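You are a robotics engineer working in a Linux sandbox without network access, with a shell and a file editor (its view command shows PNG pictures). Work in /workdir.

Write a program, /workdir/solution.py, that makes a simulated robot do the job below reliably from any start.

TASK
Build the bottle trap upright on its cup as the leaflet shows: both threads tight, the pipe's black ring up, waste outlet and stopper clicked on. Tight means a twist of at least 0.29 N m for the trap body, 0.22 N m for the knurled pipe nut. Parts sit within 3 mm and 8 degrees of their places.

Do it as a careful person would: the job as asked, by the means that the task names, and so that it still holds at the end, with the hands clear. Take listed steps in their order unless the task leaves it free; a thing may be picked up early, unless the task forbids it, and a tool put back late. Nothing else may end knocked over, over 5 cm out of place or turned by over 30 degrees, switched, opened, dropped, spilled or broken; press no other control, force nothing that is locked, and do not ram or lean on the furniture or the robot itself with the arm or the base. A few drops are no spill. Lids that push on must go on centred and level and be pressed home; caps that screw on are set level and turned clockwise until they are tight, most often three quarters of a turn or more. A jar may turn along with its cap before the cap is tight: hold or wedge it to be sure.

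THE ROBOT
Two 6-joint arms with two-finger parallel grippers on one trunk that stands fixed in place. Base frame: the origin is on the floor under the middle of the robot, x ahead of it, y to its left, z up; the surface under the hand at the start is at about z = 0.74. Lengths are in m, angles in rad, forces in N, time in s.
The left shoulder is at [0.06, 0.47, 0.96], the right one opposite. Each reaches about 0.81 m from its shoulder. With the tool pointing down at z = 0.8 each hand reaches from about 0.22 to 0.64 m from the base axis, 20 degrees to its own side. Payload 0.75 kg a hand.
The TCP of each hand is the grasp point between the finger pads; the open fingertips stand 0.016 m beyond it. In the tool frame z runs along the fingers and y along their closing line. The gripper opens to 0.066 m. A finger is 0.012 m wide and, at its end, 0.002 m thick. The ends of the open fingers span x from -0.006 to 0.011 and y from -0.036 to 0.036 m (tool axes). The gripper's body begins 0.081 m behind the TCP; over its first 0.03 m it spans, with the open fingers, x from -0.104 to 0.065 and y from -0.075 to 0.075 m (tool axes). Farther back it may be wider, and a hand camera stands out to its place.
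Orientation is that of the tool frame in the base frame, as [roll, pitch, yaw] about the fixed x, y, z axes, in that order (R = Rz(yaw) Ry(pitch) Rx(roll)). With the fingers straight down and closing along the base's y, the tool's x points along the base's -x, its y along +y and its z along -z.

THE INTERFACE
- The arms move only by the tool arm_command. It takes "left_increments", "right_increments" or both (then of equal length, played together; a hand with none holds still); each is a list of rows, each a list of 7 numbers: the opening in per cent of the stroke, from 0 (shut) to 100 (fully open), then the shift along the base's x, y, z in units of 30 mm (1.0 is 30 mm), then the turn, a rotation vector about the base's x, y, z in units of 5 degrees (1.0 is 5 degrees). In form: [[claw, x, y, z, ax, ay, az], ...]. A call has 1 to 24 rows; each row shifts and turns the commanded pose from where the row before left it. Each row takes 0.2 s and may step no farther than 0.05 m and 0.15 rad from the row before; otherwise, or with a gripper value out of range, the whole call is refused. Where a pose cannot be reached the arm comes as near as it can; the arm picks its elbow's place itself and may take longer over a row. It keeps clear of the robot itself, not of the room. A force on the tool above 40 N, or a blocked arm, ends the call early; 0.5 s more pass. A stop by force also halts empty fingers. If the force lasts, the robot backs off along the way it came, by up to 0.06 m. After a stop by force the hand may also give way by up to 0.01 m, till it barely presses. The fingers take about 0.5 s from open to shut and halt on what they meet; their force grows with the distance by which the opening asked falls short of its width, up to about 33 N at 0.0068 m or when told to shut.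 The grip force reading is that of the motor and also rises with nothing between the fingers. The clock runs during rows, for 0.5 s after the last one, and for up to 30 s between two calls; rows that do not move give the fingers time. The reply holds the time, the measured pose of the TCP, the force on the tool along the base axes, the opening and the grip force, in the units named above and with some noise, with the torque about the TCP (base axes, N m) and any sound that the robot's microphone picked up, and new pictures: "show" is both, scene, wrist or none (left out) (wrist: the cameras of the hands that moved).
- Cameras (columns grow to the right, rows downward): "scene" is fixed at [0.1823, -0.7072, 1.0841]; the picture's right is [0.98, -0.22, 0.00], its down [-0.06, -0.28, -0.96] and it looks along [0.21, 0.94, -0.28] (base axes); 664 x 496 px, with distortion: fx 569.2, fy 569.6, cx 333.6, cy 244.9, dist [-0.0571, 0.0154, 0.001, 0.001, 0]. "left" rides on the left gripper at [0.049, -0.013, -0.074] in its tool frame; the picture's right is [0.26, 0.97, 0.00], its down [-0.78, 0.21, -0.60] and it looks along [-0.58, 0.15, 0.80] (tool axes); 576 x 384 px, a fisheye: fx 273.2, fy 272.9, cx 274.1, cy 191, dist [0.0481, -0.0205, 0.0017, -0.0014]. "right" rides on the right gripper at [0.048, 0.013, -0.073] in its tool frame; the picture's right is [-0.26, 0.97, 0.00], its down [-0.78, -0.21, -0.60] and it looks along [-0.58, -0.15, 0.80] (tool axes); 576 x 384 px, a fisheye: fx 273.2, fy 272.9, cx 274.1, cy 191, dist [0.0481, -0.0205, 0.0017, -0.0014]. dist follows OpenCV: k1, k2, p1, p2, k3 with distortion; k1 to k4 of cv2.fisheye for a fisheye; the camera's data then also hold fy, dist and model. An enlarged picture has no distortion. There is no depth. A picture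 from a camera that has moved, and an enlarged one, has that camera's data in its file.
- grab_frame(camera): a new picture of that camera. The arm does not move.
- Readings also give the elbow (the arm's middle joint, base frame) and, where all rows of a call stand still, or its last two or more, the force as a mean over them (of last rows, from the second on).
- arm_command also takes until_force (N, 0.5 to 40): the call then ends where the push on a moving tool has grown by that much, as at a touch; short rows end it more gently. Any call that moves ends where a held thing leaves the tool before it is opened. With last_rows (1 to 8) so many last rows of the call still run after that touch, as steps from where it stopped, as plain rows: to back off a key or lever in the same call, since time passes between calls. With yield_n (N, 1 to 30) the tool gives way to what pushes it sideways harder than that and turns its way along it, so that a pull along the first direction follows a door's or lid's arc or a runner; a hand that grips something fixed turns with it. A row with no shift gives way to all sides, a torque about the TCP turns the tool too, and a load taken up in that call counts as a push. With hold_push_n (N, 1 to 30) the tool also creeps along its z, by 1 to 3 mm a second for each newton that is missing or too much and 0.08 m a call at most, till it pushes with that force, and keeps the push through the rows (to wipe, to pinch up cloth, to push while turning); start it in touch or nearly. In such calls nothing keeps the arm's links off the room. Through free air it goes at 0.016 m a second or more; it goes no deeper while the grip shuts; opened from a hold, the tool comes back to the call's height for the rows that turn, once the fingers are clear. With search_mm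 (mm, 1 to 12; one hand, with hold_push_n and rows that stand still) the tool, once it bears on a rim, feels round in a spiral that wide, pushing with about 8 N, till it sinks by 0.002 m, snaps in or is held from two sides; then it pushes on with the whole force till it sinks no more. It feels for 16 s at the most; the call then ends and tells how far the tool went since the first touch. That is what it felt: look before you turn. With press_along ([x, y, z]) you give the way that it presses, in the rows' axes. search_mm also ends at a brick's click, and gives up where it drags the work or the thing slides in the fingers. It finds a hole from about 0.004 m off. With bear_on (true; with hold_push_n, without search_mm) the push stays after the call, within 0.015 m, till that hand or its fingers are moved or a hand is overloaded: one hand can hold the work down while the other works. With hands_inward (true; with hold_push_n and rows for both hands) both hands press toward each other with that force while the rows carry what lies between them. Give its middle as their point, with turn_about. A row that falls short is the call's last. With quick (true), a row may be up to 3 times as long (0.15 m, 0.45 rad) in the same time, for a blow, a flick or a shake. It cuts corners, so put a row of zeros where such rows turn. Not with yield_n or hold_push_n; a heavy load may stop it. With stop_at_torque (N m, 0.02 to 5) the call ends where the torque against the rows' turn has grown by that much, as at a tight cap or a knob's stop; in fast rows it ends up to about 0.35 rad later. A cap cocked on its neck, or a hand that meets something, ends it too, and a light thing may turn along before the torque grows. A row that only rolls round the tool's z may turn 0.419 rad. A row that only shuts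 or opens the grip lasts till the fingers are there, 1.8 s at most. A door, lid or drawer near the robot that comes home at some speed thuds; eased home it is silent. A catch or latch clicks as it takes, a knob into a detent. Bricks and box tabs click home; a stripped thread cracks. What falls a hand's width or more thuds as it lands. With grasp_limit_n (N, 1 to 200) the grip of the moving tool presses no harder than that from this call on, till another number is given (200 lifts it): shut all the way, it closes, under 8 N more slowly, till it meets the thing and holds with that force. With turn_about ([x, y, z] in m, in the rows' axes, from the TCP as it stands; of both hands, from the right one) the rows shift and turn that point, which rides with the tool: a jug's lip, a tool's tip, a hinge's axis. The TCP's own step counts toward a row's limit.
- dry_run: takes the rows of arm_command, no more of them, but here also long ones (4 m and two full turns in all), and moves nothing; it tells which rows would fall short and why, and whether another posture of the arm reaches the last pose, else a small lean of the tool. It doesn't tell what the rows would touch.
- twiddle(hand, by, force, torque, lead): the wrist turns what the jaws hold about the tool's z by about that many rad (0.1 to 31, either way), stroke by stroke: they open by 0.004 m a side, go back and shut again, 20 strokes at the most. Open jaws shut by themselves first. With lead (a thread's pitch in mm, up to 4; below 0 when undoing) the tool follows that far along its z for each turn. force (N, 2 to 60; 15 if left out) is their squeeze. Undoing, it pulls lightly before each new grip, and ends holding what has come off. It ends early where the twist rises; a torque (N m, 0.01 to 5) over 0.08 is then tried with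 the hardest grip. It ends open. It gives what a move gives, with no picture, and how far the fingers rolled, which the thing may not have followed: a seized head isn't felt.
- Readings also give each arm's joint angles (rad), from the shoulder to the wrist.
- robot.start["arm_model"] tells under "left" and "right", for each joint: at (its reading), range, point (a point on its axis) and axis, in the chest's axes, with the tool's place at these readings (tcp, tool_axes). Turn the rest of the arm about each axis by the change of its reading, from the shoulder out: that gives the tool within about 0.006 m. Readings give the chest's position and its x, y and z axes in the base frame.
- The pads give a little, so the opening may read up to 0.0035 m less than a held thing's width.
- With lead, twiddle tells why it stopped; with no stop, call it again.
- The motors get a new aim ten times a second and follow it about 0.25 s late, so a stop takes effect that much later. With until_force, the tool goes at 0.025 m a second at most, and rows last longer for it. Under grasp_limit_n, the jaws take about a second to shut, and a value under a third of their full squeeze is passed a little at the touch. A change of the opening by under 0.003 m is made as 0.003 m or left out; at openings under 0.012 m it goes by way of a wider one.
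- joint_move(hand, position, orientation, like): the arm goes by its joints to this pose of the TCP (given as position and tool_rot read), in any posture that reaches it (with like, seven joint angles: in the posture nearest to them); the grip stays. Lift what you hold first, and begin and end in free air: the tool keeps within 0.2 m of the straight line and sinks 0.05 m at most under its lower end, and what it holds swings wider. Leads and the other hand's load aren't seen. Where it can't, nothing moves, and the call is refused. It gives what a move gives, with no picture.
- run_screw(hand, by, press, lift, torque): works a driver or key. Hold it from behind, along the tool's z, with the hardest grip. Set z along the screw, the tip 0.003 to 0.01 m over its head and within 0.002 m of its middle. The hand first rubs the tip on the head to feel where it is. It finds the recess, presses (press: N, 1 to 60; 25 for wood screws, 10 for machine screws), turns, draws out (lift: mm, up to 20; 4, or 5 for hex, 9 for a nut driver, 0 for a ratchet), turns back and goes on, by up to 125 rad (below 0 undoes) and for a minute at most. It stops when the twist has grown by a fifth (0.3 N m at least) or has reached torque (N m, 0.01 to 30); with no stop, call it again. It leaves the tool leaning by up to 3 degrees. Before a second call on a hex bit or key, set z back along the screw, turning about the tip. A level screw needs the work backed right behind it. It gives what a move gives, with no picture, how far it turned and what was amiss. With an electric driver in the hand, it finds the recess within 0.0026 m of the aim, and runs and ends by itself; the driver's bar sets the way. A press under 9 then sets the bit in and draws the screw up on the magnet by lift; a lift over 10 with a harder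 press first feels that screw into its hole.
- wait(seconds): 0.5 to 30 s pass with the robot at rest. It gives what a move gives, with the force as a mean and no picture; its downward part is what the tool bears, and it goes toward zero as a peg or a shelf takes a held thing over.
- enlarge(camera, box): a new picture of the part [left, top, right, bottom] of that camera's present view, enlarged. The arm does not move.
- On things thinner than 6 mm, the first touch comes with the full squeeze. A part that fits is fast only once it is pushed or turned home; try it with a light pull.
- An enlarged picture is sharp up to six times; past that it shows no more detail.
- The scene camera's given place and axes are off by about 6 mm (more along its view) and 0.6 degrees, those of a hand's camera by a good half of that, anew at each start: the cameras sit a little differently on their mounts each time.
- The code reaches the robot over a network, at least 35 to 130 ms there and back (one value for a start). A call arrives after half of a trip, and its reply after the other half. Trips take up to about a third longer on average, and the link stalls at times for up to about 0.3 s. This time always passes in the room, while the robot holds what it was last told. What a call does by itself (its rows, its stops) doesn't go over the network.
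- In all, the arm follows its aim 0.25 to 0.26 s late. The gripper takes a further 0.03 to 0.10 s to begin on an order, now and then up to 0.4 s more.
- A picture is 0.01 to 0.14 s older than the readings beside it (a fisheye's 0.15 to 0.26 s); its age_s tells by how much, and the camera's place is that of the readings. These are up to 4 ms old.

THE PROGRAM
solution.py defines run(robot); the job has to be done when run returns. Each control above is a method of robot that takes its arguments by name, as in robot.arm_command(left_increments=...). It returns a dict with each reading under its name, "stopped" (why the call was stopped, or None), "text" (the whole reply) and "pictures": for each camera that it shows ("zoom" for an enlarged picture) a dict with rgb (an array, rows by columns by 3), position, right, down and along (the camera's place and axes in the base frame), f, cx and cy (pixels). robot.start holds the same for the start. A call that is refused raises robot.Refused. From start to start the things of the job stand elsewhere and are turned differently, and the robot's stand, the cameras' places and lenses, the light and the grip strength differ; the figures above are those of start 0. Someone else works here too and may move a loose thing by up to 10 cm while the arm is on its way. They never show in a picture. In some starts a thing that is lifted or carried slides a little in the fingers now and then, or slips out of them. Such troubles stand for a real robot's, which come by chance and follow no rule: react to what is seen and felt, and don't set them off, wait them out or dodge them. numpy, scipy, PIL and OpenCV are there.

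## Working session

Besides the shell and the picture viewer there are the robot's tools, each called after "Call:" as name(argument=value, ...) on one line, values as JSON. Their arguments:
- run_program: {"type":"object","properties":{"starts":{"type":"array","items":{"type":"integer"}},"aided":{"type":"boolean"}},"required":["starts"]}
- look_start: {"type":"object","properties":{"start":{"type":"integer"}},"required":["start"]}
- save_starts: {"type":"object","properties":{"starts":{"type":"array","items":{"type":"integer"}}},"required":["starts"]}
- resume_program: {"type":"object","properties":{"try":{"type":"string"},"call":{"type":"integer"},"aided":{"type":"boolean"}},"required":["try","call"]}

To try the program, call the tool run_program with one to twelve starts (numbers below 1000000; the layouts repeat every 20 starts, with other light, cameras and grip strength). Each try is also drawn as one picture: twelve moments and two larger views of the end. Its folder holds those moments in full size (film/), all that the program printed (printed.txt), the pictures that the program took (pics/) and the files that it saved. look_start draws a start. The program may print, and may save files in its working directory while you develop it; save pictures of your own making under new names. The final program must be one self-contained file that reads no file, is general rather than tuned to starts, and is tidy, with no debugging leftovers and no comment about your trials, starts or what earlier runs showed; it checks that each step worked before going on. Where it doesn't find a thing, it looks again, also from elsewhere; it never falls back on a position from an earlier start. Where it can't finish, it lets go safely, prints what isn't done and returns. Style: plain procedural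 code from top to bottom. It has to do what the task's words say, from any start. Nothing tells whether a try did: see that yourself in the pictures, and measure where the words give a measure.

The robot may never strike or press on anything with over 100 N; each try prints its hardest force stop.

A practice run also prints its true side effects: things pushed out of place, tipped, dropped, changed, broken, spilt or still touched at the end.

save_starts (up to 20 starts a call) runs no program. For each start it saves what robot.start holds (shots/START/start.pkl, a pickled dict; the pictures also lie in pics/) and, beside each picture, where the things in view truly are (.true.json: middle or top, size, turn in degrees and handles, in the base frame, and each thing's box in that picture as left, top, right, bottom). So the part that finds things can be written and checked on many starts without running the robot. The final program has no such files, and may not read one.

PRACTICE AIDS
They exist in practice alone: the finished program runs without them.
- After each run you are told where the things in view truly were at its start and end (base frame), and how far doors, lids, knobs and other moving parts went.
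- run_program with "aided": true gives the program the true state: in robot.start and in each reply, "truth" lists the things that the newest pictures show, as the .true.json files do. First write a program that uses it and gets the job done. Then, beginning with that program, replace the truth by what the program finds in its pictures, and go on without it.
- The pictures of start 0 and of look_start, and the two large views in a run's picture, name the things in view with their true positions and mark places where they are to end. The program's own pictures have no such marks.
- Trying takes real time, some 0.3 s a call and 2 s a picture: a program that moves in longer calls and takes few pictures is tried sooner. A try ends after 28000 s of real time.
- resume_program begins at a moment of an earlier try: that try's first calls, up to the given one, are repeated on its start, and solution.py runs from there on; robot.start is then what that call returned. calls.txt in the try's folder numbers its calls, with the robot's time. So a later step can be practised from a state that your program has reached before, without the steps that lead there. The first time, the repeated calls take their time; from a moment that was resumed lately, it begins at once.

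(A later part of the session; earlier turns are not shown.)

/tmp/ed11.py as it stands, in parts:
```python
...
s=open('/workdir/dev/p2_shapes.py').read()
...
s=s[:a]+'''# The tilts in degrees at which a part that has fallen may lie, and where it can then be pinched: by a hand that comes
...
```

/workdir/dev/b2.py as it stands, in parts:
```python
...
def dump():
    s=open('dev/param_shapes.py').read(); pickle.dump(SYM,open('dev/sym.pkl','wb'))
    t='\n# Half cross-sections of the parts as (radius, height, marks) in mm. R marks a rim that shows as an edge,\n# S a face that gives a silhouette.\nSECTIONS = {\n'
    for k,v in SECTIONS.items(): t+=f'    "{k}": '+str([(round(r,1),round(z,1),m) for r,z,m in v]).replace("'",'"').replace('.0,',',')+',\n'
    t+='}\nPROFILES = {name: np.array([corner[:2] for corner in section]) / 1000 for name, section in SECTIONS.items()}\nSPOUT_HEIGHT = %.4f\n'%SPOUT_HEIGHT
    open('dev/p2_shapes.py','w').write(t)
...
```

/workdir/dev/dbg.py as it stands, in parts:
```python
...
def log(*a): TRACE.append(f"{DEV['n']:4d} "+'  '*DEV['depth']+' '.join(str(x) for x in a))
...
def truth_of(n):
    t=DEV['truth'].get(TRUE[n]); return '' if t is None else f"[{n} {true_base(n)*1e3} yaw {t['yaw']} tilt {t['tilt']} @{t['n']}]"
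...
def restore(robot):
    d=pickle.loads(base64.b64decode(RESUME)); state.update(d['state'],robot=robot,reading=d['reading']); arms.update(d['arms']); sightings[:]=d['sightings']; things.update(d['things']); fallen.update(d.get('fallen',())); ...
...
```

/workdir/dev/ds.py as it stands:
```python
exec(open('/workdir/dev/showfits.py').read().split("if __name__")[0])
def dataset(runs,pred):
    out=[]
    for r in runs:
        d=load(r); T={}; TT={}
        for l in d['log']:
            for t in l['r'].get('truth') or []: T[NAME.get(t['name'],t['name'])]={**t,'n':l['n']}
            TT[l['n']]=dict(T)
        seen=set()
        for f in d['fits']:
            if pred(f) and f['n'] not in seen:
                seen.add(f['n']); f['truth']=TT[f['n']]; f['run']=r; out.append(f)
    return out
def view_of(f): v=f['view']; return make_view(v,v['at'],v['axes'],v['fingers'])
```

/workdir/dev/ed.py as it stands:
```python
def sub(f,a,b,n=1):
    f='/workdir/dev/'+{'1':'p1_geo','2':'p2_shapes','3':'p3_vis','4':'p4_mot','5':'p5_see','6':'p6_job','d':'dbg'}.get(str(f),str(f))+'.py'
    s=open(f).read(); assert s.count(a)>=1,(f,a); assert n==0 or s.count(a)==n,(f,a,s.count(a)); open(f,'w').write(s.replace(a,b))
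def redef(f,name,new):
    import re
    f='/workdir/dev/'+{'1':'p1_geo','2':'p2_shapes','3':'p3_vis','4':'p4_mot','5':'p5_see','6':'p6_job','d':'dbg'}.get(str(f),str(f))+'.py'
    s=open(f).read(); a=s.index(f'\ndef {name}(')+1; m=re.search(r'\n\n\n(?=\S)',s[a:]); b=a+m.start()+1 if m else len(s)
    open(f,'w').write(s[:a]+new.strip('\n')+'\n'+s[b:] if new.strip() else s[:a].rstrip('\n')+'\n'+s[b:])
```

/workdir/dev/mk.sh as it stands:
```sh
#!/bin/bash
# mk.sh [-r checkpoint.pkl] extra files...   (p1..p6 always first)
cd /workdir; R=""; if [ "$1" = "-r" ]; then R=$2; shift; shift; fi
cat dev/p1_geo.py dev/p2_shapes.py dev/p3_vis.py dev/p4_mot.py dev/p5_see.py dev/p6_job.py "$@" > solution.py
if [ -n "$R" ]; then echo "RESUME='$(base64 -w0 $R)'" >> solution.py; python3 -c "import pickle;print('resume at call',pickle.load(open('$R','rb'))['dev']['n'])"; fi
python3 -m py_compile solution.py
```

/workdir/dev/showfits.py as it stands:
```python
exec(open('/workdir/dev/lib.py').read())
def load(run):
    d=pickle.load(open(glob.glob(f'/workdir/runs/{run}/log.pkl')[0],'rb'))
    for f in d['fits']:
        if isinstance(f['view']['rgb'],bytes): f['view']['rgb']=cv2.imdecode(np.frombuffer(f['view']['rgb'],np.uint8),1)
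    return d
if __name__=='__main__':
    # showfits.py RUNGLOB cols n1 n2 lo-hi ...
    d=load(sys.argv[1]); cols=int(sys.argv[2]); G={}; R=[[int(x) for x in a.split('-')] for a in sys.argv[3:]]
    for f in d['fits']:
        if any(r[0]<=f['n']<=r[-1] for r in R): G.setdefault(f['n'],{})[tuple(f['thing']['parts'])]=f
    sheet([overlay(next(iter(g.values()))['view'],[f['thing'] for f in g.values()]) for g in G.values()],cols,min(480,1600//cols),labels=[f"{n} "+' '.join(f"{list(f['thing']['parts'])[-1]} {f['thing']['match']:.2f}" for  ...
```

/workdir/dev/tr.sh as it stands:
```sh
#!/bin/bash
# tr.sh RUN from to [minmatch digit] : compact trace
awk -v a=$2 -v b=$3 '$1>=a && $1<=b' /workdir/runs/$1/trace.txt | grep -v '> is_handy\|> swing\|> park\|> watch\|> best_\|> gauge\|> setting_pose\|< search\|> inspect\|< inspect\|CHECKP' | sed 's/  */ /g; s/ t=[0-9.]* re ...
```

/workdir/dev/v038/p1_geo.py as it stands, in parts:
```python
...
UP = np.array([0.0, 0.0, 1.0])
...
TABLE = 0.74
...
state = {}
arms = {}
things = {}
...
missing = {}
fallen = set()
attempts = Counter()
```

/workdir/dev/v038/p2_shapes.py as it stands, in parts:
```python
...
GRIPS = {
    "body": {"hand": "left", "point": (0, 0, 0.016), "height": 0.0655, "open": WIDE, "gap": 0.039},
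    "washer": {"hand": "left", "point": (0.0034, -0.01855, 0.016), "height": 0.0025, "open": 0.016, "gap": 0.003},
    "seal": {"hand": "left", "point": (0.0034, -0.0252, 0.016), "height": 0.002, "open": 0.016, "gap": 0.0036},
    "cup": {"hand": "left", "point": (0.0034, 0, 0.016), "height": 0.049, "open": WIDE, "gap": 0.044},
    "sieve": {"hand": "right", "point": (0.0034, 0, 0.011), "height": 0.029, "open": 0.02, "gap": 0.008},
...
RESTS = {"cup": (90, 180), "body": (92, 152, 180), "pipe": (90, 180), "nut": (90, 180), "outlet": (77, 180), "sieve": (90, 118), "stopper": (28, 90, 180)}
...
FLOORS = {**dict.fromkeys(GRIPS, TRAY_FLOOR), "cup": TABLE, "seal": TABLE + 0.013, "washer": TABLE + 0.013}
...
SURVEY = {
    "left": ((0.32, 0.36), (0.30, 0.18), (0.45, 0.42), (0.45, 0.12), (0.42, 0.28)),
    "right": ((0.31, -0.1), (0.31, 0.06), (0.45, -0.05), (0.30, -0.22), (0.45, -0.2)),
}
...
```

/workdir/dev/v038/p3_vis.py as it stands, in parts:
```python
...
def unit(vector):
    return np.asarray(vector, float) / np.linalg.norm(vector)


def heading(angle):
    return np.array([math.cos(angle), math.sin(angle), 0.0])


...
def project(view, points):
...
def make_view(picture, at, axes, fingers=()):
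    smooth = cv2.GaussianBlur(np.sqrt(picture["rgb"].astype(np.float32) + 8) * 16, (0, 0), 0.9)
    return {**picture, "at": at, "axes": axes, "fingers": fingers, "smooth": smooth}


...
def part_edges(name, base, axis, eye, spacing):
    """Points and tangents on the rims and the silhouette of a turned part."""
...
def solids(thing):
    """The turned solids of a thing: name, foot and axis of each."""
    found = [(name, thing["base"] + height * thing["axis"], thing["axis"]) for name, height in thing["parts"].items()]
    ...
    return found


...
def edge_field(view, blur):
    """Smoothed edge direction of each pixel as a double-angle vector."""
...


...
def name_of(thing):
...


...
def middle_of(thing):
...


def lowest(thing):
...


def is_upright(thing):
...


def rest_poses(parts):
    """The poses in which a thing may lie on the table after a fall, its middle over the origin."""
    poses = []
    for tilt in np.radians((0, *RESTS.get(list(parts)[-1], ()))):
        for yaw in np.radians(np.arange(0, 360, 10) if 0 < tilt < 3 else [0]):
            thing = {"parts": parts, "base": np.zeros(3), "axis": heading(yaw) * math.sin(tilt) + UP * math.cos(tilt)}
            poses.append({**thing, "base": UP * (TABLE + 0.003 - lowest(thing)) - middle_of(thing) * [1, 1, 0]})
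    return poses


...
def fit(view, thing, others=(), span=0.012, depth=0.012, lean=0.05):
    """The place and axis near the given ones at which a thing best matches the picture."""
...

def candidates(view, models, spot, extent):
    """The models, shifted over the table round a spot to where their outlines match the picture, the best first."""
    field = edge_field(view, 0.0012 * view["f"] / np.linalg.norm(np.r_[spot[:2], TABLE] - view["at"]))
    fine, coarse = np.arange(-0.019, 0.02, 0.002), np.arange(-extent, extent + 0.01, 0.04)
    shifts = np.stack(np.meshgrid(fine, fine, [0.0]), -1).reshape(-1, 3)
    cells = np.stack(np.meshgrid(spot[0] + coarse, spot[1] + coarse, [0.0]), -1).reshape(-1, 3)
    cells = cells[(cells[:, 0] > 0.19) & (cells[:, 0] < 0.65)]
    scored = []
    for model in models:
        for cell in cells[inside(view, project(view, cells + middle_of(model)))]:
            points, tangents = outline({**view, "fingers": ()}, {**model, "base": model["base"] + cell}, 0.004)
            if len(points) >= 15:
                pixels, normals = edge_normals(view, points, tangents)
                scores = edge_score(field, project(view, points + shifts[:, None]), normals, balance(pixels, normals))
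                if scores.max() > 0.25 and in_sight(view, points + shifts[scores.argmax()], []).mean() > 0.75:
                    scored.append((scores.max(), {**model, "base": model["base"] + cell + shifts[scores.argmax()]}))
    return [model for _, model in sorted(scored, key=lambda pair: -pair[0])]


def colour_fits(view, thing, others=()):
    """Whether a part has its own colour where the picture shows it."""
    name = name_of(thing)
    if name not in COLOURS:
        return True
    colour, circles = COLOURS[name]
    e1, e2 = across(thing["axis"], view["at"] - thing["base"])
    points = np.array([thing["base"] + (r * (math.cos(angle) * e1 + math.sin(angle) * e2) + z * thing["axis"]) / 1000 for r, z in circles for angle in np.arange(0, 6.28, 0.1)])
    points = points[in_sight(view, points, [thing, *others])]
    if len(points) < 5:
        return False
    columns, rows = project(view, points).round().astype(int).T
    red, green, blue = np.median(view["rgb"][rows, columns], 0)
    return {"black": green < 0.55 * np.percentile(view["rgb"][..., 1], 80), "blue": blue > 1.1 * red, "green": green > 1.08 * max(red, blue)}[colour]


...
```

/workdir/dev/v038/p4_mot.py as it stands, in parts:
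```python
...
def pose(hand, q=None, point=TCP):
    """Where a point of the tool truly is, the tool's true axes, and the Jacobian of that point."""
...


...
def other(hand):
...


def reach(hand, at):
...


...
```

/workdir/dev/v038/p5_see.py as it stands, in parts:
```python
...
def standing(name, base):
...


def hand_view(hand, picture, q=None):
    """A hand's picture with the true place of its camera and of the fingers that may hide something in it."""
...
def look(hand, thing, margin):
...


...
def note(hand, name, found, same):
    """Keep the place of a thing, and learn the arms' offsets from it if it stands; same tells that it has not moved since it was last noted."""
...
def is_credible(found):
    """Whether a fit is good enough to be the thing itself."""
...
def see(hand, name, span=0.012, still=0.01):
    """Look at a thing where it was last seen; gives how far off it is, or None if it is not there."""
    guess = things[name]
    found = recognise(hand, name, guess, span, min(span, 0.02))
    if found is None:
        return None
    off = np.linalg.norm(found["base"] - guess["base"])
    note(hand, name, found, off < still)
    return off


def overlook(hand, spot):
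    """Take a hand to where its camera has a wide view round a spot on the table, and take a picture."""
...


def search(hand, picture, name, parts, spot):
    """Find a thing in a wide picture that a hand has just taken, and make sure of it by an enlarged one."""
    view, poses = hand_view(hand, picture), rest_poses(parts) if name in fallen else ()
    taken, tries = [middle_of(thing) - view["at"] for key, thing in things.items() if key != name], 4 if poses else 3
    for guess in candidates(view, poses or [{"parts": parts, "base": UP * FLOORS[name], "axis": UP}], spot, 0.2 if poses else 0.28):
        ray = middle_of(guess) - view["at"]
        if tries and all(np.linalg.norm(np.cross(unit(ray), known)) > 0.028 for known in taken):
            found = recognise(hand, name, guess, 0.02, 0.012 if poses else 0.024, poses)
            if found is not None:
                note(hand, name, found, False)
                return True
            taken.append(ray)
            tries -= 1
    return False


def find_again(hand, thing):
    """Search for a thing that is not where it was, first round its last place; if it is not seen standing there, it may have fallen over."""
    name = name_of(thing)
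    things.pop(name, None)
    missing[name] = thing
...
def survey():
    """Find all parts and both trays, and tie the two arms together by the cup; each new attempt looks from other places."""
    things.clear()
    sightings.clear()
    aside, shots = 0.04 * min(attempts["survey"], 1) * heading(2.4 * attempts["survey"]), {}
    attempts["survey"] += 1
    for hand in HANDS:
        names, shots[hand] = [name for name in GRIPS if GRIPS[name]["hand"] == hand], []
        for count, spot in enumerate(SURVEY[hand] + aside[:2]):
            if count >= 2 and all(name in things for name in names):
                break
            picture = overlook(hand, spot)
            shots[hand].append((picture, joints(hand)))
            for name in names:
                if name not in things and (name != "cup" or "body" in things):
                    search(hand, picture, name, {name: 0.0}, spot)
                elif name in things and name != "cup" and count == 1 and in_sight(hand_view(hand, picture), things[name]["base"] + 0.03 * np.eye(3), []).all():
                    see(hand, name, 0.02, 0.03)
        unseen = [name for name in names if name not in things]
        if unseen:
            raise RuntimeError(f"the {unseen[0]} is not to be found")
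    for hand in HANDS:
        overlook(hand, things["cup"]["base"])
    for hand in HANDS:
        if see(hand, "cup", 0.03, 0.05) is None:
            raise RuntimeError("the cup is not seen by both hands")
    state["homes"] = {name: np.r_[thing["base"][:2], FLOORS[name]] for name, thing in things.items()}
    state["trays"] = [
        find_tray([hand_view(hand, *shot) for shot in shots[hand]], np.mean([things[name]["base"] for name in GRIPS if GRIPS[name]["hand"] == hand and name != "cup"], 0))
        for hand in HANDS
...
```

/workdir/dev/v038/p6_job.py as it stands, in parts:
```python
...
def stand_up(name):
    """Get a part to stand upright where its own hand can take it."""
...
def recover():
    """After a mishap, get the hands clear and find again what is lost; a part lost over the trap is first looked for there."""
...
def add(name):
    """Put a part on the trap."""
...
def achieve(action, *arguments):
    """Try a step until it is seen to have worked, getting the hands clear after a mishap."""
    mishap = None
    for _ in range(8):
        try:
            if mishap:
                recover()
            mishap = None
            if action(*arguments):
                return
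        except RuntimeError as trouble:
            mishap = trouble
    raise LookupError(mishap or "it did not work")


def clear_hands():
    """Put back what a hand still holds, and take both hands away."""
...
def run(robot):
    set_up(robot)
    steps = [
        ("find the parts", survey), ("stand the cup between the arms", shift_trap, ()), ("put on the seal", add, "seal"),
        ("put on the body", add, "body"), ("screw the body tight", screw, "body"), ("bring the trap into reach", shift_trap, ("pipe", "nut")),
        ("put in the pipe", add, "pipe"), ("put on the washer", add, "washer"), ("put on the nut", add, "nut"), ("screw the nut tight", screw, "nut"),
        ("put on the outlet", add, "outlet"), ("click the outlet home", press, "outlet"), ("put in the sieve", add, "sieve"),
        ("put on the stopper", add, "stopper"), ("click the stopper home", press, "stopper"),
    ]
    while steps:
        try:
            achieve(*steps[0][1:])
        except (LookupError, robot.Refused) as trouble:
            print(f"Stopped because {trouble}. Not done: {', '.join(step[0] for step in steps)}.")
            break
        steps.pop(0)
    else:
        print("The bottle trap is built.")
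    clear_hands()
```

View /workdir/view/a.png

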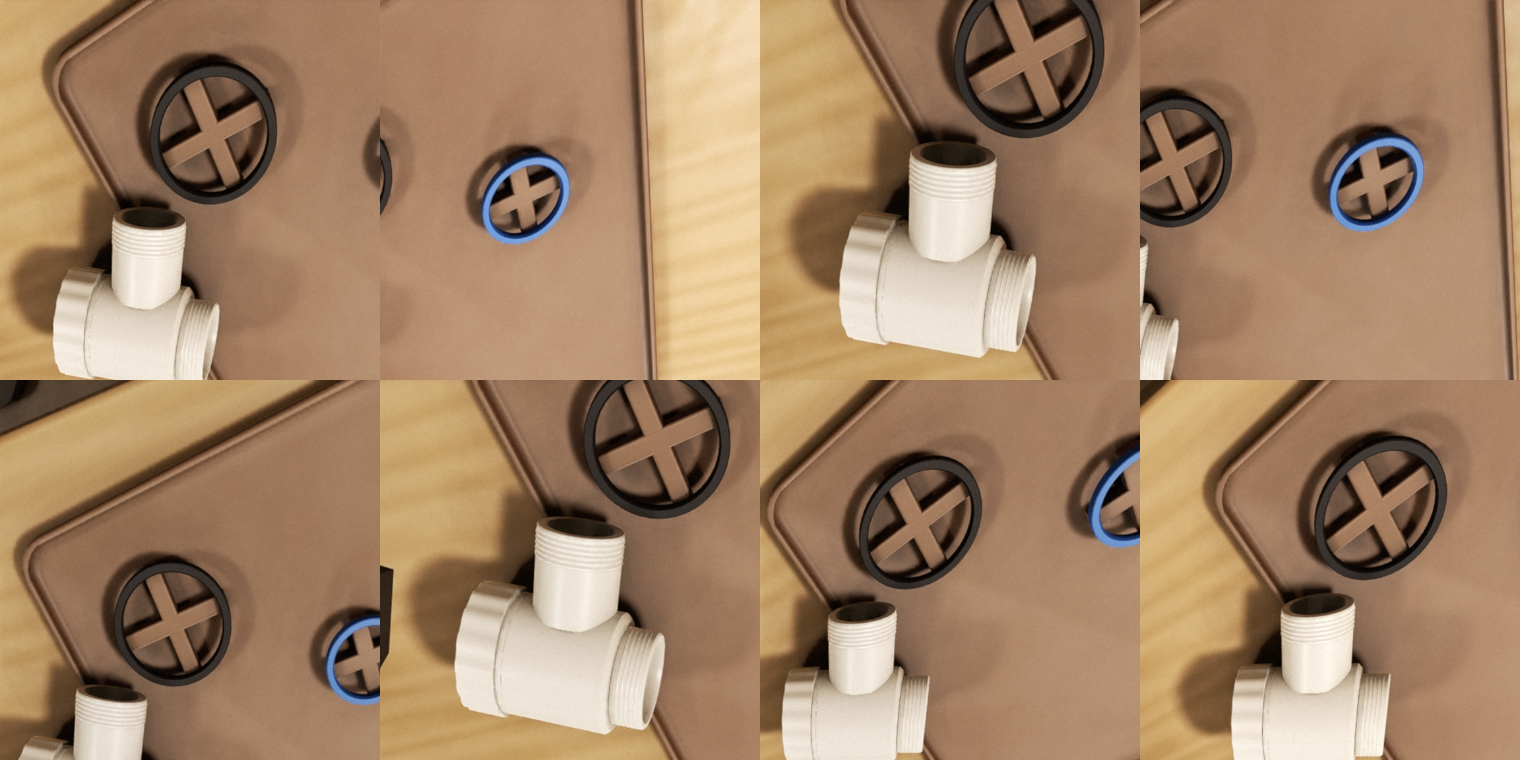

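```bash
cd /workdir; python3 - <<'E'
import glob,re
for run in sorted(glob.glob('runs/0[23][0-9]_start*/trace.txt')):
    if run.split('/')[1][:3] not in('029','030','031','032','034','038'): continue
    cur=None; out=[]
    for l in open(run):
        m=re.search(r'> (take|set_on|put_down)\((\w+)',l)
        if m and m[1]!='put_down': cur=m[1]+' '+m[2]
        if ' STOP ' in l and 'held thing' in l: out.append(f"{l[:4].strip()} {cur} {re.search(r'row [0-9]+',l)[0]}")
        if 'EXC' in l and 'lost' in l: out.append(l[:4].strip()+' lost '+cur)
    if out: print(run.split('/')[1],out)
E
W=170 dev/tr.sh 038_start53 62 80 0.5 | head -40
```

```text
029_start13 ['104 set_on body row 17']
030_start6 ['112 set_on body row 6']
032_start6 ['441 set_on outlet row 6']
034_start28 ['252 set_on washer row 6']
038_start53 ['72 take seal row 5']
038_start54 ['78 take seal row 5']
038_start56 ['65 set_on seal row 12', '441 set_on outlet row 6']
038_start59 ['74 set_on seal row 16', '539 take stopper row 5']
 63 left -> [259.1 181.3 852.3] rows 10 err [1.3 -0.3 2.3] q [56 0 142 -4 8 -3] F [2.0, -3.1, -3.0]
 64 fit cup base [335.8 76 739.2] moved [4.4 1.6 -0.8] axis [-0.2 -0.5] m 0.88 [cup [326 79 740] yaw -91.0 tilt 0]
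 64 < shift_trap True
 64 > add(seal)
 64 > take(seal)
 64 > approach(seal, {}, [-0 0 -1000])
 65 left -> [430.9 316 878.3] rows 13 err [-1.6 -1.1 -2.1] q [23 17 104 -3 63 -4] F [-4.6, 0.8, -0.2]
 66 fit seal base [419.8 293.9 753.7] moved [0 -1.2 1.3] axis [1.1 -0.5] m 0.87 [seal [411 300 753] yaw -85.0 tilt 0]
 67 left -> [433 315.9 811.3] rows 5 err [0.2 0.1 -0.3] q [23 24 107 -3 52 -3] F [0.1, 0.1, 1.0]
 68 fit seal base [420.3 294.3 752.8] moved [0.3 0.5 -0.8] axis [-0 0.1] m 0.85 [seal [411 300 753] yaw -85.0 tilt 0]
 69 left -> [432.8 316.1 772.2] rows 8 err [-0.1 -0.3 1.4] q [23 29 108 -3 46 -3] F [0.0, -1.3, 1.1]
 69 < approach True
 70 grip 0.0 left tcp=[432.7 316.4 772.1] lag=[-0 13 9 1 -2 -1] F=[-0.6, 0.1, -0.2] M=[0.04, 0.13, 0.03] gap=0.0034 grip=33.1
 71 fit seal base [420.4 294.9 753.4] moved [0.1 0.6 0.6] axis [-0.1 -0.1] m 0.83 [seal [411 301 753] yaw -86.0 tilt 0]
 72 STOP stopped in row 5 (left hand): the held thing left the tool; the commanded pose is now the measured one
 72 TEXT ['stopped in row 5 (left hand): the held thing left the tool; the commanded pose is now the measured one']
 72 EXC RuntimeError('the left arm was stopped: stopped in row 5 (left hand): the held thing left the tool; the commanded pose is now the measured one') 
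 72 EXC RuntimeError('the left arm was stopped: stopped in row 5 (left hand): the held thing left the tool; the commanded pose is now the measured one') 
 72 > recover()
 73 grip 0.016 left tcp=[434.4 315 796.6] lag=[1 12 7 -2 -2 2] F=[-0.5, 0.7, -3.4] M=[-0.07, -0.02, 0.01] gap=0.016 grip=0.0
 73 > withdraw(left)
 74 left -> [438.4 313.1 849.9] rows 5 err [4 -2.1 3.3] q [23 20 104 -3 57 -4] F [-0.3, -0.3, -2.7]
 75 grip 0.066 right tcp=[298.4 -243.8 1018.5] lag=[0 7 15 -3 -5 1] F=[-0.4, -1.8, -1.4] M=[0.0, 0.0, 0.01] gap=0.0659 grip=0.1
 75 > find_again(left, {seal})
 76 left -> [286 360.7 1023.5] rows 13 err [1.4 0.2 3.5] q [26 -32 128 -3 69 -4] F [2.5, -1.7, -0.4]
 77 > search(left, {}, seal, {}, [421.8 293.6])
 78 fit seal base [414.8 286.3 744.8] moved [-1 0.7 1.8] axis [-1.1 -6 ] m 0.60 [seal [405 293 743] yaw -92.0 tilt 10]
 78 > add(seal)
 78 > take(seal)
 78 > approach(seal, {}, [-0 0 -1000])
 79 left -> [428.7 309.7 876.6] rows 12 err [0.6 1.9 3.8] q [24 17 104 -3 62 -4] F [-3.6, 1.5, 0.0]
 80 fit seal base [414 287.3 750.7] moved [-0.8 1 5.9] axis [-5 -8.3] m 0.84 [seal [405 293 743] yaw -92.0 tilt 10]
```

```bash
cd /workdir; cat > dev/x21.py <<'E'
# offline recognise variants on dev/fallen.pkl
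exec(open('/workdir/dev/ds.py').read())
import time
D=pickle.load(open('/workdir/dev/fallen.pkl','rb')); part=int(sys.argv[1])
def poses_of(parts,tilts):
    out=[]
    for tilt in np.radians(tilts):
        for yaw in np.radians(np.arange(0,360,10) if 0<tilt<3.1 else [0]):
            t={"parts":parts,"base":np.zeros(3),"axis":heading(yaw)*math.sin(tilt)+UP*math.cos(tilt)}
            out.append({**t,"base":UP*(TABLE+0.003-lowest(t))-middle_of(t)*[1,1,0]})
    return out
res=[]
for k,o in enumerate(D):
    if k%2!=part: continue
    v=o['view']; 
    if isinstance(v['rgb'],bytes): v['rgb']=cv2.imdecode(np.frombuffer(v['rgb'],np.uint8),1)
    v=make_view(v,v['at'],v['axes'],v['fingers']); name=o['name']; t0=time.time()
    tilts=np.arange(0,181,12) if name in RESTS else (0,12,24)
    C=candidates(v,poses_of(o['parts'],tilts),o['mid'],0.0); S=[]
    for c in C:
        if len(S)<14 and all(c['axis']@s['axis']<0.975 for s in S): S.append(c)
    F=[fit(v,g,o['others'],0.005,0.012,0.12) for g in S]
    F=[{**f,'colour':colour_fits(v,f,o['others'])} for f in F if f['match']>0.3]
    res.append(dict(k=k,fits=F,time=time.time()-t0))
    pickle.dump(res,open(f'/workdir/dev/x21_{part}.pkl','wb'))
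E
(python3 dev/x21.py 0 > /tmp/a0 2>&1 &); timeout 560 python3 dev/x21.py 1 > /tmp/a1 2>&1; cat /tmp/a0 /tmp/a1; python3 -c "
import pickle
for p in (0,1): r=pickle.load(open(f'/workdir/dev/x21_{p}.pkl','rb')); print(len(r),sum(x['time'] for x in r)/len(r))"
```

```text
71 4.093983405072924
70 4.2582758494785855
```

```bash
cd /workdir; cat > dev/x22.py <<'E'
exec(open('/workdir/dev/ds.py').read())
D=pickle.load(open('/workdir/dev/fallen.pkl','rb')); R=sorted(sum([pickle.load(open(f'/workdir/dev/x21_{p}.pkl','rb')) for p in (0,1)],[]),key=lambda r:r['k'])
tl=lambda f:np.degrees(np.arccos(np.clip(f['axis'][2],-1,1)))
def right(o,f):
    t=o['truth']['tilt']; t=min(t,180-t) if o['name'] in('seal','washer') else t
    return abs(tl(f)-t)<10 and np.linalg.norm(middle_of(f)[:2]-o['truth']['centre'][:2])<0.03
fm=lambda f:f"[T{tl(f):.0f} m{f['match']:.2f} a{f['all round']:.2f} n{f['count']} z{(lowest(f)-TABLE)*1e3:.0f}]"
for c0 in (0.3,0.4,0.45,0.5):
    cnt=Counter()
    for r in R:
        o=D[r['k']]; G=[f for f in r['fits'] if -0.012<lowest(f)-TABLE<0.022 and f['match']>0.5 and f['all round']>0.54 and f['colour']]
        b=max(G,key=lambda f:(f['all round']-c0)*f['count'],default=None)
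        kind='none' if b is None else 'ok' if right(o,b) else 'wrong'; cnt[bool(o['near']),kind]+=1
        if c0==0.4 and (kind=='wrong' or o['near'] and kind=='none'):
            T=[f for f in r['fits'] if right(o,f)]
            print(o['run'],o['n'],o['name'],o['near'],o['truth']['tilt'],kind,b and fm(b),'true:',[fm(f) for f in sorted(T,key=lambda f:-f['match'])[:1]])
    print(c0,dict(cnt))
E
python3 dev/x22.py
```

```text
0.3 {(True, 'ok'): 55, (False, 'none'): 72, (True, 'none'): 5, (False, 'wrong'): 2, (True, 'wrong'): 7}
035_start34 156 cup True 1 none None true: ['[T10 m0.47 a0.47 n804 z13]']
035_start34 174 cup False 1 wrong [T104 m0.53 a0.59 n463 z10] true: []
037_start0 99 pipe True 90 none None true: ['[T90 m0.68 a0.66 n450 z-1]']
037_start3 80 stopper True 0 wrong [T73 m0.80 a0.80 n181 z-8] true: ['[T6 m0.79 a0.79 n181 z5]']
037_start3 101 nut True 90 none None true: []
037_start6 252 stopper True 90 none None true: []
037_start6 350 sieve True 0 none None true: []
037_start6 371 sieve True 0 wrong [T115 m0.57 a0.60 n169 z-12] true: []
037_start6 444 sieve True 0 wrong [T109 m0.59 a0.64 n183 z-11] true: []
037_start7 158 stopper True 25 wrong [T77 m0.72 a0.72 n205 z3] true: ['[T22 m0.70 a0.69 n207 z13]']
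037_start7 166 stopper False 25 wrong [T9 m0.85 a0.86 n76 z4] true: []
037_start7 328 sieve True 26 wrong [T146 m0.73 a0.75 n157 z-3] true: []
038_start59 546 stopper True 0 wrong [T57 m0.73 a0.74 n181 z-7] true: ['[T6 m0.72 a0.73 n181 z2]']
038_start59 554 stopper True 0 wrong [T58 m0.71 a0.71 n181 z-7] true: ['[T6 m0.70 a0.70 n181 z3]']
0.4 {(True, 'ok'): 55, (False, 'none'): 72, (True, 'none'): 5, (False, 'wrong'): 2, (True, 'wrong'): 7}
0.45 {(True, 'ok'): 55, (False, 'none'): 72, (True, 'none'): 5, (False, 'wrong'): 2, (True, 'wrong'): 7}
0.5 {(True, 'ok'): 54, (False, 'none'): 72, (True, 'none'): 5, (False, 'wrong'): 2, (True, 'wrong'): 8}
```

```bash
cd /workdir; cp dev/x21_0.pkl dev/x21d_0.pkl; cp dev/x21_1.pkl dev/x21d_1.pkl; sed -e 's/tilts=np.arange(0,181,12) if name in RESTS else (0,12,24)/tilts=(0,*RESTS.get(name,()))/; s/if len(S)<14 and all(c\[.axis.\]@s\[.axis.\]<0.975 for s in S)/if len(S)<6/; s/0.012,0.12)/0.012,0.08)/' dev/x21.py > /tmp/x21r.py; (python3 /tmp/x21r.py 0 > /tmp/a0 2>&1 &); timeout 560 python3 /tmp/x21r.py 1 > /tmp/a1 2>&1; sleep 8; cat /tmp/a0 /tmp/a1
cat > dev/x22.py <<'E'
exec(open('/workdir/dev/ds.py').read())
ld=lambda s:sorted(sum([pickle.load(open(f'/workdir/dev/x21{s}_{p}.pkl','rb')) for p in (0,1)],[]),key=lambda r:r['k'])
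D=pickle.load(open('/workdir/dev/fallen.pkl','rb')); R=ld(''); RD=ld('d')
tl=lambda f:np.degrees(np.arccos(np.clip(f['axis'][2],-1,1)))
def right(o,f):
    t=o['truth']['tilt']; t=min(t,180-t) if o['name'] in('seal','washer') else t
    return abs(tl(f)-t)<12 and np.linalg.norm(middle_of(f)[:2]-o['truth']['centre'][:2])<0.03
fm=lambda f:f"[T{tl(f):.0f} m{f['match']:.2f} a{f['all round']:.2f} n{f['count']} z{(lowest(f)-TABLE)*1e3:.0f}]"
for c0,w in ((0.3,0),(0.3,0.6),(0.3,0.8),(0.4,0.6),(0.45,0.6)):
    cnt=Counter()
    for r,rd in zip(R,RD):
        o=D[r['k']]; A=r['fits']+(rd['fits'] if w else []); G=[f for f in A if -0.012<lowest(f)-TABLE<0.022 and f['match']>0.5 and f['all round']>0.54 and f['colour']]
        b=max(G,key=lambda f:(f['all round']-c0)*f['count']*(1 if min(abs(tl(f)-t) for t in(0,*RESTS.get(o['name'],())))<10 or not w else w),default=None)
        kind='none' if b is None else 'ok' if right(o,b) else 'wrong'; cnt[bool(o['near']),kind]+=1
        if (c0,w) in((0.3,0),(0.3,0.6)) and (kind=='wrong' or o['near'] and kind=='none'):
            T=[f for f in A if right(o,f)]
            print(o['run'],o['n'],o['name'],o['near'],o['truth']['tilt'],kind,b and fm(b),'true:',[fm(f) for f in sorted(T,key=lambda f:-f['match'])[:1]])
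    print(c0,w,dict(cnt))
E
python3 dev/x22.py
```

```text
035_start34 156 cup True 1 none None true: ['[T2 m0.50 a0.51 n823 z10]']
035_start34 174 cup False 1 wrong [T94 m0.51 a0.59 n472 z10] true: []
037_start11 110 sieve True 0 wrong [T118 m0.54 a0.58 n169 z-8] true: []
037_start6 371 sieve True 0 wrong [T113 m0.56 a0.61 n179 z-10] true: []
037_start6 397 sieve True 0 wrong [T114 m0.56 a0.60 n169 z-10] true: []
037_start6 404 sieve True 0 wrong [T114 m0.59 a0.63 n171 z-11] true: []
037_start7 166 stopper False 25 wrong [T91 m0.75 a0.72 n51 z-6] true: []
037_start7 314 sieve True 26 wrong [T112 m0.63 a0.65 n169 z-2] true: []
037_start7 322 sieve True 26 wrong [T120 m0.68 a0.71 n169 z-2] true: []
037_start7 328 sieve True 26 wrong [T119 m0.70 a0.72 n169 z-1] true: []
037_start7 335 sieve True 26 wrong [T120 m0.70 a0.72 n169 z-3] true: []
037_start7 343 sieve True 26 wrong [T120 m0.69 a0.71 n169 z-3] true: []
037_start7 352 sieve True 26 wrong [T119 m0.68 a0.71 n169 z-2] true: []
037_start7 359 sieve True 26 wrong [T120 m0.70 a0.72 n169 z-2] true: []
038_start59 546 stopper True 0 none None true: ['[T4 m0.67 a0.67 n181 z-14]']
038_start59 554 stopper True 0 none None true: ['[T4 m0.66 a0.67 n181 z-12]']
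0.3 0 {(True, 'ok'): 53, (False, 'none'): 72, (True, 'none'): 3, (False, 'wrong'): 2, (True, 'wrong'): 11}
035_start34 156 cup True 1 none None true: ['[T2 m0.50 a0.51 n823 z10]']
035_start34 174 cup False 1 wrong [T94 m0.51 a0.59 n472 z10] true: []
037_start6 371 sieve True 0 wrong [T113 m0.56 a0.61 n179 z-10] true: []
037_start7 166 stopper False 25 wrong [T9 m0.85 a0.86 n76 z4] true: []
037_start7 328 sieve True 26 wrong [T119 m0.70 a0.72 n169 z-1] true: []
0.3 0.6 {(True, 'ok'): 64, (False, 'none'): 72, (True, 'none'): 1, (False, 'wrong'): 2, (True, 'wrong'): 2}
0.3 0.8 {(True, 'ok'): 64, (False, 'none'): 72, (True, 'none'): 1, (False, 'wrong'): 2, (True, 'wrong'): 2}
0.4 0.6 {(True, 'ok'): 64, (False, 'none'): 72, (True, 'none'): 1, (False, 'wrong'): 2, (True, 'wrong'): 2}
0.45 0.6 {(True, 'ok'): 64, (False, 'none'): 72, (True, 'none'): 1, (False, 'wrong'): 2, (True, 'wrong'): 2}
```

```bash
cd /workdir; cat > /tmp/ed8.py <<'E'
exec(open('/workdir/dev/ed.py').read())
redef(3,'rest_poses','''
def rest_tilts(parts):
    return np.radians((0, *RESTS.get(list(parts)[-1], ())))


def lying_poses(parts, tilts):
    """The poses in which a thing touches the table at these tilts, its middle over the origin."""
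    poses = []
    for tilt in tilts:
        for yaw in np.radians(np.arange(0, 360, 10) if 0 < tilt < 3 else [0]):
            thing = {"parts": parts, "base": np.zeros(3), "axis": heading(yaw) * math.sin(tilt) + UP * math.cos(tilt)}
            poses.append({**thing, "base": UP * (TABLE + 0.003 - lowest(thing)) - middle_of(thing) * [1, 1, 0]})
    return poses
''')
sub(3,'''def candidates(view, models, spot, extent):
    """The models, shifted over the table round a spot to where their outlines match the picture, the best first."""
    field = edge_field(view, 0.0012 * view["f"] / np.linalg.norm(np.r_[spot[:2], TABLE] - view["at"]))
''','''def candidates(view, models, spot, extent, known=()):
    """The models, shifted over the table round a spot to where their outlines match edges that no known thing explains, the best first."""
    field = edge_field(view, 0.0012 * view["f"] / np.linalg.norm(np.r_[spot[:2], TABLE] - view["at"]))
    for solid in (solid for thing in known for solid in solids(thing)):
        hull = cv2.convexHull(project(view, part_edges(*solid, view["at"], 0.004)[0]).astype(np.int32))
        cv2.polylines(cv2.fillConvexPoly(field, hull, 0), [hull], True, 0, 7)
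''')
sub(3,'''def colour_fits(''','''def lying_fits(view, parts, spot, others):
    """Fits of a thing that has fallen near a spot, from the poses in which it rests by itself and those in which it may lean on something."""
    leans, fits = np.radians(np.arange(12, 170 if list(parts)[-1] in RESTS else 40, 12)), []
    for tilts, count in [([tilt], 3) for tilt in rest_tilts(parts)] + [(leans, 12)]:
        starts = []
        for start in candidates(view, lying_poses(parts, tilts), spot, 0.0):
            if len(starts) < count and all(start["axis"] @ taken["axis"] < 0.975 for taken in starts):
                starts.append(start)
        fits += [fit(view, start, others, 0.005, 0.012, 0.1) for start in starts]
    return [found for found in fits if found["count"] > 100 and -0.012 < lowest(found) - TABLE < 0.022]


def evidence(found):
    """How much speaks for a fit; a tilt at which the thing must lean on something counts less."""
    rests = np.abs(rest_tilts(found["parts"]) - math.acos(np.clip(found["axis"][2], -1, 1))).min() < 0.18
    return (found["all round"] - 0.35) * found["count"] * (1 if rests else 0.7)


def colour_fits(''')
redef(5,'recognise','''
def recognise(hand, name, guess, span, lying=False):
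    """A thing as a hand's camera sees it near a guess, or lying there in any pose; None if it is not there."""
    view, lean = look(hand, guess, span), 0.015 if len(guess["parts"]) > 1 and is_upright(guess) else 0.05
    neighbours = [thing for key, thing in things.items() if key != name and np.linalg.norm(thing["base"] - guess["base"]) < 0.12]
    fits = lying_fits(view, guess["parts"], middle_of(guess), neighbours) if lying else [fit(view, guess, neighbours, span, min(span, 0.022), lean)]
    return max((found for found in fits if is_credible(found) and colour_fits(view, found, neighbours)), key=evidence, default=None)
''')
sub(5,'recognise(hand, name, guess, span, min(span, 0.02))','recognise(hand, name, guess, span)')
redef(5,'search','''
def search(hand, picture, name, parts, spot):
    """Find a thing in a wide picture that a hand has just taken, and make sure of it by an enlarged one."""
    view, others, lying = hand_view(hand, picture), [thing for key, thing in things.items() if key != name], name in fallen
    if lying:
        guesses = candidates(view, lying_poses(parts, rest_tilts(parts)), spot, 0.2, others)
    else:
        guesses = candidates(view, [{"parts": parts, "base": UP * FLOORS[name], "axis": UP}], spot, 0.28)
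    taken, tries = [middle_of(thing) - view["at"] for thing in others], 4 if lying else 3
    for guess in guesses:
        ray = middle_of(guess) - view["at"]
        if tries and all(np.linalg.norm(np.cross(unit(ray), known)) > 0.028 for known in taken):
            found = recognise(hand, name, guess, 0.022, lying)
            if found is not None:
                note(hand, name, found, False)
                return True
            taken.append(ray)
            tries -= 1
    return False
''')
E
python3 /tmp/ed8.py; grep -n "rest_poses" dev/p*.py
cat > dev/x23.py <<'E'
exec(open('/workdir/dev/ds.py').read())
import time
D=pickle.load(open('/workdir/dev/fallen.pkl','rb')); part=int(sys.argv[1]); cnt=Counter(); t0=time.time()
tl=lambda f:np.degrees(np.arccos(np.clip(f['axis'][2],-1,1)))
def right(o,f):
    t=o['truth']['tilt']; t=min(t,180-t) if o['name'] in('seal','washer') else t
    return abs(tl(f)-t)<12 and np.linalg.norm(middle_of(f)[:2]-o['truth']['centre'][:2])<0.03
fm=lambda f:f"[T{tl(f):.0f} m{f['match']:.2f} a{f['all round']:.2f} n{f['count']} z{(lowest(f)-TABLE)*1e3:.0f}]"
for k,o in enumerate(D):
    if k%2!=part: continue
    v=view_of(o); A=lying_fits(v,o['parts'],o['mid'],o['others'])
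    b=max((f for f in A if f['match']>0.5 and f['all round']>0.54 and colour_fits(v,f,o['others'])),key=evidence,default=None)
    kind='none' if b is None else 'ok' if right(o,b) else 'wrong'; cnt[bool(o['near']),kind]+=1
    if kind=='wrong' or o['near'] and kind=='none': print(o['run'],o['n'],o['name'],o['near'],o['truth']['tilt'],kind,b and fm(b),'true:',[fm(f) for f in sorted([f for f in A if right(o,f)],key=lambda f:-f['match'])[:1]],flush=True)
print(dict(cnt),time.time()-t0)
E
(python3 dev/x23.py 0 > /tmp/a0 2>&1 &); timeout 560 python3 dev/x23.py 1 > /tmp/a1 2>&1; sleep 10; cat /tmp/a0 /tmp/a1
```

```text
035_start34 156 cup True 1 none None true: ['[T2 m0.50 a0.51 n823 z10]']
035_start34 174 cup False 1 wrong [T94 m0.51 a0.58 n481 z11] true: []
037_start2 102 body False 79 wrong [T14 m0.55 a0.55 n663 z16] true: []
037_start7 322 sieve True 26 wrong [T120 m0.67 a0.70 n169 z-2] true: []
{(True, 'ok'): 33, (False, 'none'): 34, (True, 'none'): 1, (False, 'wrong'): 2, (True, 'wrong'): 1} 365.4641489982605
037_start7 314 sieve True 26 wrong [T111 m0.63 a0.66 n169 z-1] true: []
037_start7 328 sieve True 26 wrong [T119 m0.68 a0.71 n169 z-1] true: []
037_start7 359 sieve True 26 wrong [T120 m0.69 a0.72 n169 z-2] true: []
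{(False, 'none'): 38, (True, 'ok'): 29, (True, 'wrong'): 3} 374.9602062702179
```

```bash
cd /workdir; cat > /tmp/ed9.py <<'E'
exec(open('/workdir/dev/ed.py').read())
redef(5,'find_again','''
def new_angle(key):
    """A small step aside, a different one for each search but the first, so that no search repeats the views of another."""
    attempts[key] += 1
    return 0.04 * (attempts[key] > 1) * heading(2.4 * attempts[key] - 2.4)[:2]


def find_again(hand, thing):
    """Search for a thing that is not where it was, first round its last place; if it is not seen standing there, it may have fallen over."""
    name = name_of(thing)
    things.pop(name, None)
    missing[name] = thing
    eyes = [eye for eye in (hand, other(hand)) if not arms[eye]["held"]]
    for wide in (True, True) if name in fallen else (False, True, True):
        aside = new_angle(name)
        spots = thing["base"][:2] + aside + np.array([[0, 0], [-0.06, 0.08], [-0.06, -0.08], [0.08, 0]])
        places = [(eye, spot) for spot in spots for eye in [eye for eye in eyes if reach(eye, spot) < 0.75][:1]]
        places += [(eye, spot + aside) for eye in eyes for spot in SURVEY[eye] if wide]
        for eye, spot in places:
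            if search(eye, overlook(eye, spot), name, thing["parts"], spot):
                del missing[name]
                return
        fallen.add(name)
    raise LookupError(f"the {name} is not to be found")
''')
sub(5,'''    aside, shots = 0.04 * min(attempts["survey"], 1) * heading(2.4 * attempts["survey"]), {}
    attempts["survey"] += 1
''','''    aside, shots = new_angle("survey"), {}
''')
sub(5,'SURVEY[hand] + aside[:2]','SURVEY[hand] + aside')
sub(5,'''        if unseen:
            raise''','''        if unseen:
            fallen.update(unseen if attempts["survey"] > 1 else ())
            raise''')
sub(6,'''        except RuntimeError as trouble:
            mishap = trouble
''','''        except (RuntimeError, ValueError, state["robot"].Refused) as trouble:
            mishap = trouble
''')
sub(6,'except (LookupError, robot.Refused) as trouble:','except LookupError as trouble:')
sub(6,'''        except RuntimeError as trouble:
            print(f"Not clear: {trouble}.")''','''        except (RuntimeError, LookupError, state["robot"].Refused) as trouble:
            print(f"The {hand} hand is not clear: {trouble}.")''')
E
python3 /tmp/ed9.py; cat > dev/e26.py <<'E'
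def main(robot):
    restore(robot); name=next(n for n in GRIPS if n not in things); fallen.add(name)
    missing[name]=standing(name,pose(GRIPS[name]['hand'])[0]*[1,1,0]+UP*TABLE)
    recover(); log('FOUND',name,things[name]['base']*1e3,things[name]['axis'],truth_of(name))
    achieve(lambda: stand_up(name) or True); log('STANDS',name,truth_of(name)); clear_hands()
E
dev/mk.sh -r runs/037_start2/ck_0070_dropped_body.pkl dev/dbg.py dev/e26.py
```

```text
resume at call 70
```

Call:
resume_program(try="037_start2", call=70, aided=true)

```text
start 2: the program ran to its end; ended at 1415 s after 176 calls; force stops 0; side effects: none; picture: runs/039_start2/film.png
truly, at the start (base frame, m): trap cup middle [0.438, 0.161, 0.77], turned -81.0 degrees; cup seal middle [0.318, 0.302, 0.755], turned -85.0 degrees; inlet pipe middle [0.51, -0.047, 0.795], turned -91.0 degrees; pipe washer middle [0.361, 0.386, 0.756], turned -85.0 degrees; hair sieve middle [0.425, -0.046, 0.762], turned -91.0 degrees; trap body middle [0.473, 0.366, 0.783], turned -85.0 degrees; knurled pipe nut middle [0.34, -0.045, 0.755], turned -91.0 degrees; waste outlet middle [0.464, -0.131, 0.765], turned -91.0 degrees; mushroom stopper middle [0.369, -0.13, 0.755], turned -91.0 degrees; brown waste tray middle [0.419, -0.086, 0.745], turned -91.0 degrees; brown trap tray middle [0.399, 0.349, 0.746], turned -85.0 degrees; bottle trap leaflet middle [0.703, 0.066, 0.873], turned -81.0 degrees
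truly, at the end (base frame, m): trap cup middle [0.325, 0.072, 0.77], turned -98.0 degrees; cup seal middle [0.318, 0.302, 0.755], turned -85.0 degrees; inlet pipe middle [0.51, -0.047, 0.795], turned -91.0 degrees; pipe washer middle [0.361, 0.386, 0.756], turned -85.0 degrees; hair sieve middle [0.425, -0.046, 0.762], turned -91.0 degrees; trap body middle [0.372, 0.245, 0.771], turned 154.0 degrees; knurled pipe nut middle [0.34, -0.045, 0.755], turned -91.0 degrees; waste outlet middle [0.464, -0.131, 0.765], turned -91.0 degrees; mushroom stopper middle [0.369, -0.13, 0.755], turned -91.0 degrees; brown trap tray middle [0.399, 0.349, 0.746], turned -85.0 degrees; brown waste tray middle [0.419, -0.086, 0.745], turned -91.0 degrees
CRASH LookupError('the body is not to be found')
real 2085
```

```bash
cd /workdir; W=150 dev/tr.sh 039_start2 70 100 0.4 | head -50; python3 dev/showfits.py 039_start2 4 73-90 >/dev/null; cat dev/showfits.py | tail -12
```

```text
 70 > recover()
 71 grip 0.066 left tcp=[415.4 290 840.7] lag=[1 15 7 -2 -6 1] F=[0.3, -0.3, -1.0] M=[0.09, -0.01, 0.05] gap=0.0658 grip=0.1
 71 > withdraw(left)
 72 left -> [429.5 339.3 842.8] rows 5 err [-1 1.8 0.1] q [-9 49 101 72 98 -152] F [3.7, -0.7, -2.5]
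 73 grip 0.066 right tcp=[299.6 -242.8 1019.7] lag=[-2 13 7 -3 6 -1] F=[0.3, 1.7, 0.1] M=[-0.11, 0.06, 0.02] gap=0.066 grip=0.1
 73 > find_again(left, {body})
 76 left -> [280.5 356.3 1021.1] rows 44 err [-2.4 -0.8 1.1] q [26 -32 128 2 66 -0] F [3.0, -2.2, 2.0]
 77 > search(left, {}, body, {}, [415.4 290 ])
 82 left -> [296.8 389.3 1017.8] rows 4 err [0.2 -0.6 -2.2] q [18 -24 121 2 76 1] F [-2.4, 1.1, -2.7]
 83 > search(left, {}, body, {}, [355.4 370 ])
 84 fit body base [300.9 318.2 730.6] moved [1.5 0.3 -12.4] axis [0.9 -0.3] m 0.41 [body [384.1 239.1 730 ] yaw 154.0 tilt 79]
 84 fit body base [286.3 301.5 808.7] moved [4.5 -3.4 -10.8] axis T152/11 m 0.46 sp -126/154.0 [body [384.1 239.1 730 ] yaw 154.0 tilt 79]
 84 fit body base [305.2 309.2 761.2] moved [3.1 0.6 12.6] axis [-6.9 12.9] m 0.52 [body [384.1 239.1 730 ] yaw 154.0 tilt 79]
 84 fit body base [299.8 278.3 754.1] moved [2.3 -1.3 -4.7] axis T36/90 m 0.42 [body [384.1 239.1 730 ] yaw 154.0 tilt 79]
 84 fit body base [303 315.2 827.2] moved [1.2 0 11.1] axis T143/-129 m 0.43 [body [384.1 239.1 730 ] yaw 154.0 tilt 79]
 84 fit body base [308.7 312.6 789.8] moved [1.1 -5.9 -18.8] axis T131/-121 m 0.45 sp 42/154.0 [body [384.1 239.1 730 ] yaw 154.0 tilt 79]
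 84 fit body base [316.7 313.2 732.9] moved [9.4 -6.7 -15.6] axis [-13.4 2.7] m 0.44 [body [384.1 239.1 730 ] yaw 154.0 tilt 79]
 88 left -> [247.7 306.4 1020.3] rows 6 err [0.2 1.5 0.3] q [41 -31 128 2 66 1] F [1.8, -2.0, 2.3]
 89 > search(left, {}, body, {}, [355.4 210 ])
 91 fit body base [284.7 313.9 817.2] moved [6.8 -1 -2.3] axis T153/-28 m 0.40 [body [384.1 239.1 730 ] yaw 154.0 tilt 79]
 91 fit body base [312.8 279.5 745.3] moved [9.6 -7 -8.6] axis T29/122 m 0.42 [body [384.1 239.1 730 ] yaw 154.0 tilt 79]
 91 fit body base [303.5 313.4 745.2] moved [1.2 -2.6 -3.4] axis [-9.4 -3.2] m 0.41 [body [384.1 239.1 730 ] yaw 154.0 tilt 79]
 91 fit body base [315.2 299.3 760.9] moved [5.2 -1.4 7 ] axis T25/158 m 0.40 [body [384.1 239.1 730 ] yaw 154.0 tilt 79]
 91 fit body base [294.8 309.8 829 ] moved [-2.2 2.8 12.8] axis T146/-111 m 0.41 [body [384.1 239.1 730 ] yaw 154.0 tilt 79]
 94 left -> [339.7 354.6 1020.4] rows 7 err [1.3 -0.4 0.4] q [22 -23 122 2 60 -0] F [-2.1, 1.0, -1.8]
 95 > search(left, {}, body, {}, [495.4 290 ])
 100 left -> [289.9 372.7 1020.3] rows 6 err [-0.2 0.1 0.3] q [23 -20 118 1 81 1] F [-2.7, 1.2, -2.6]
exec(open('/workdir/dev/lib.py').read())
def load(run):
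    d=pickle.load(open(glob.glob(f'/workdir/runs/{run}/log.pkl')[0],'rb'))
    for f in d['fits']:
        if isinstance(f['view']['rgb'],bytes): f['view']['rgb']=cv2.imdecode(np.frombuffer(f['view']['rgb'],np.uint8),1)
    return d
if __name__=='__main__':
    # showfits.py RUNGLOB cols n1 n2 lo-hi ...
    d=load(sys.argv[1]); cols=int(sys.argv[2]); G={}; R=[[int(x) for x in a.split('-')] for a in sys.argv[3:]]
    for f in d['fits']:
        if any(r[0]<=f['n']<=r[-1] for r in R): G.setdefault(f['n'],{})[tuple(f['thing']['parts'])]=f
    sheet([overlay(next(iter(g.values()))['view'],[f['thing'] for f in g.values()]) for g in G.values()],cols,min(480,1600//cols),labels=[f"{n} "+' '.join(f"{list(f['thing']['parts'])[-1]} {f['thing']['match']:.2f}" for f in g.values()) for n,g in G.items()])
```

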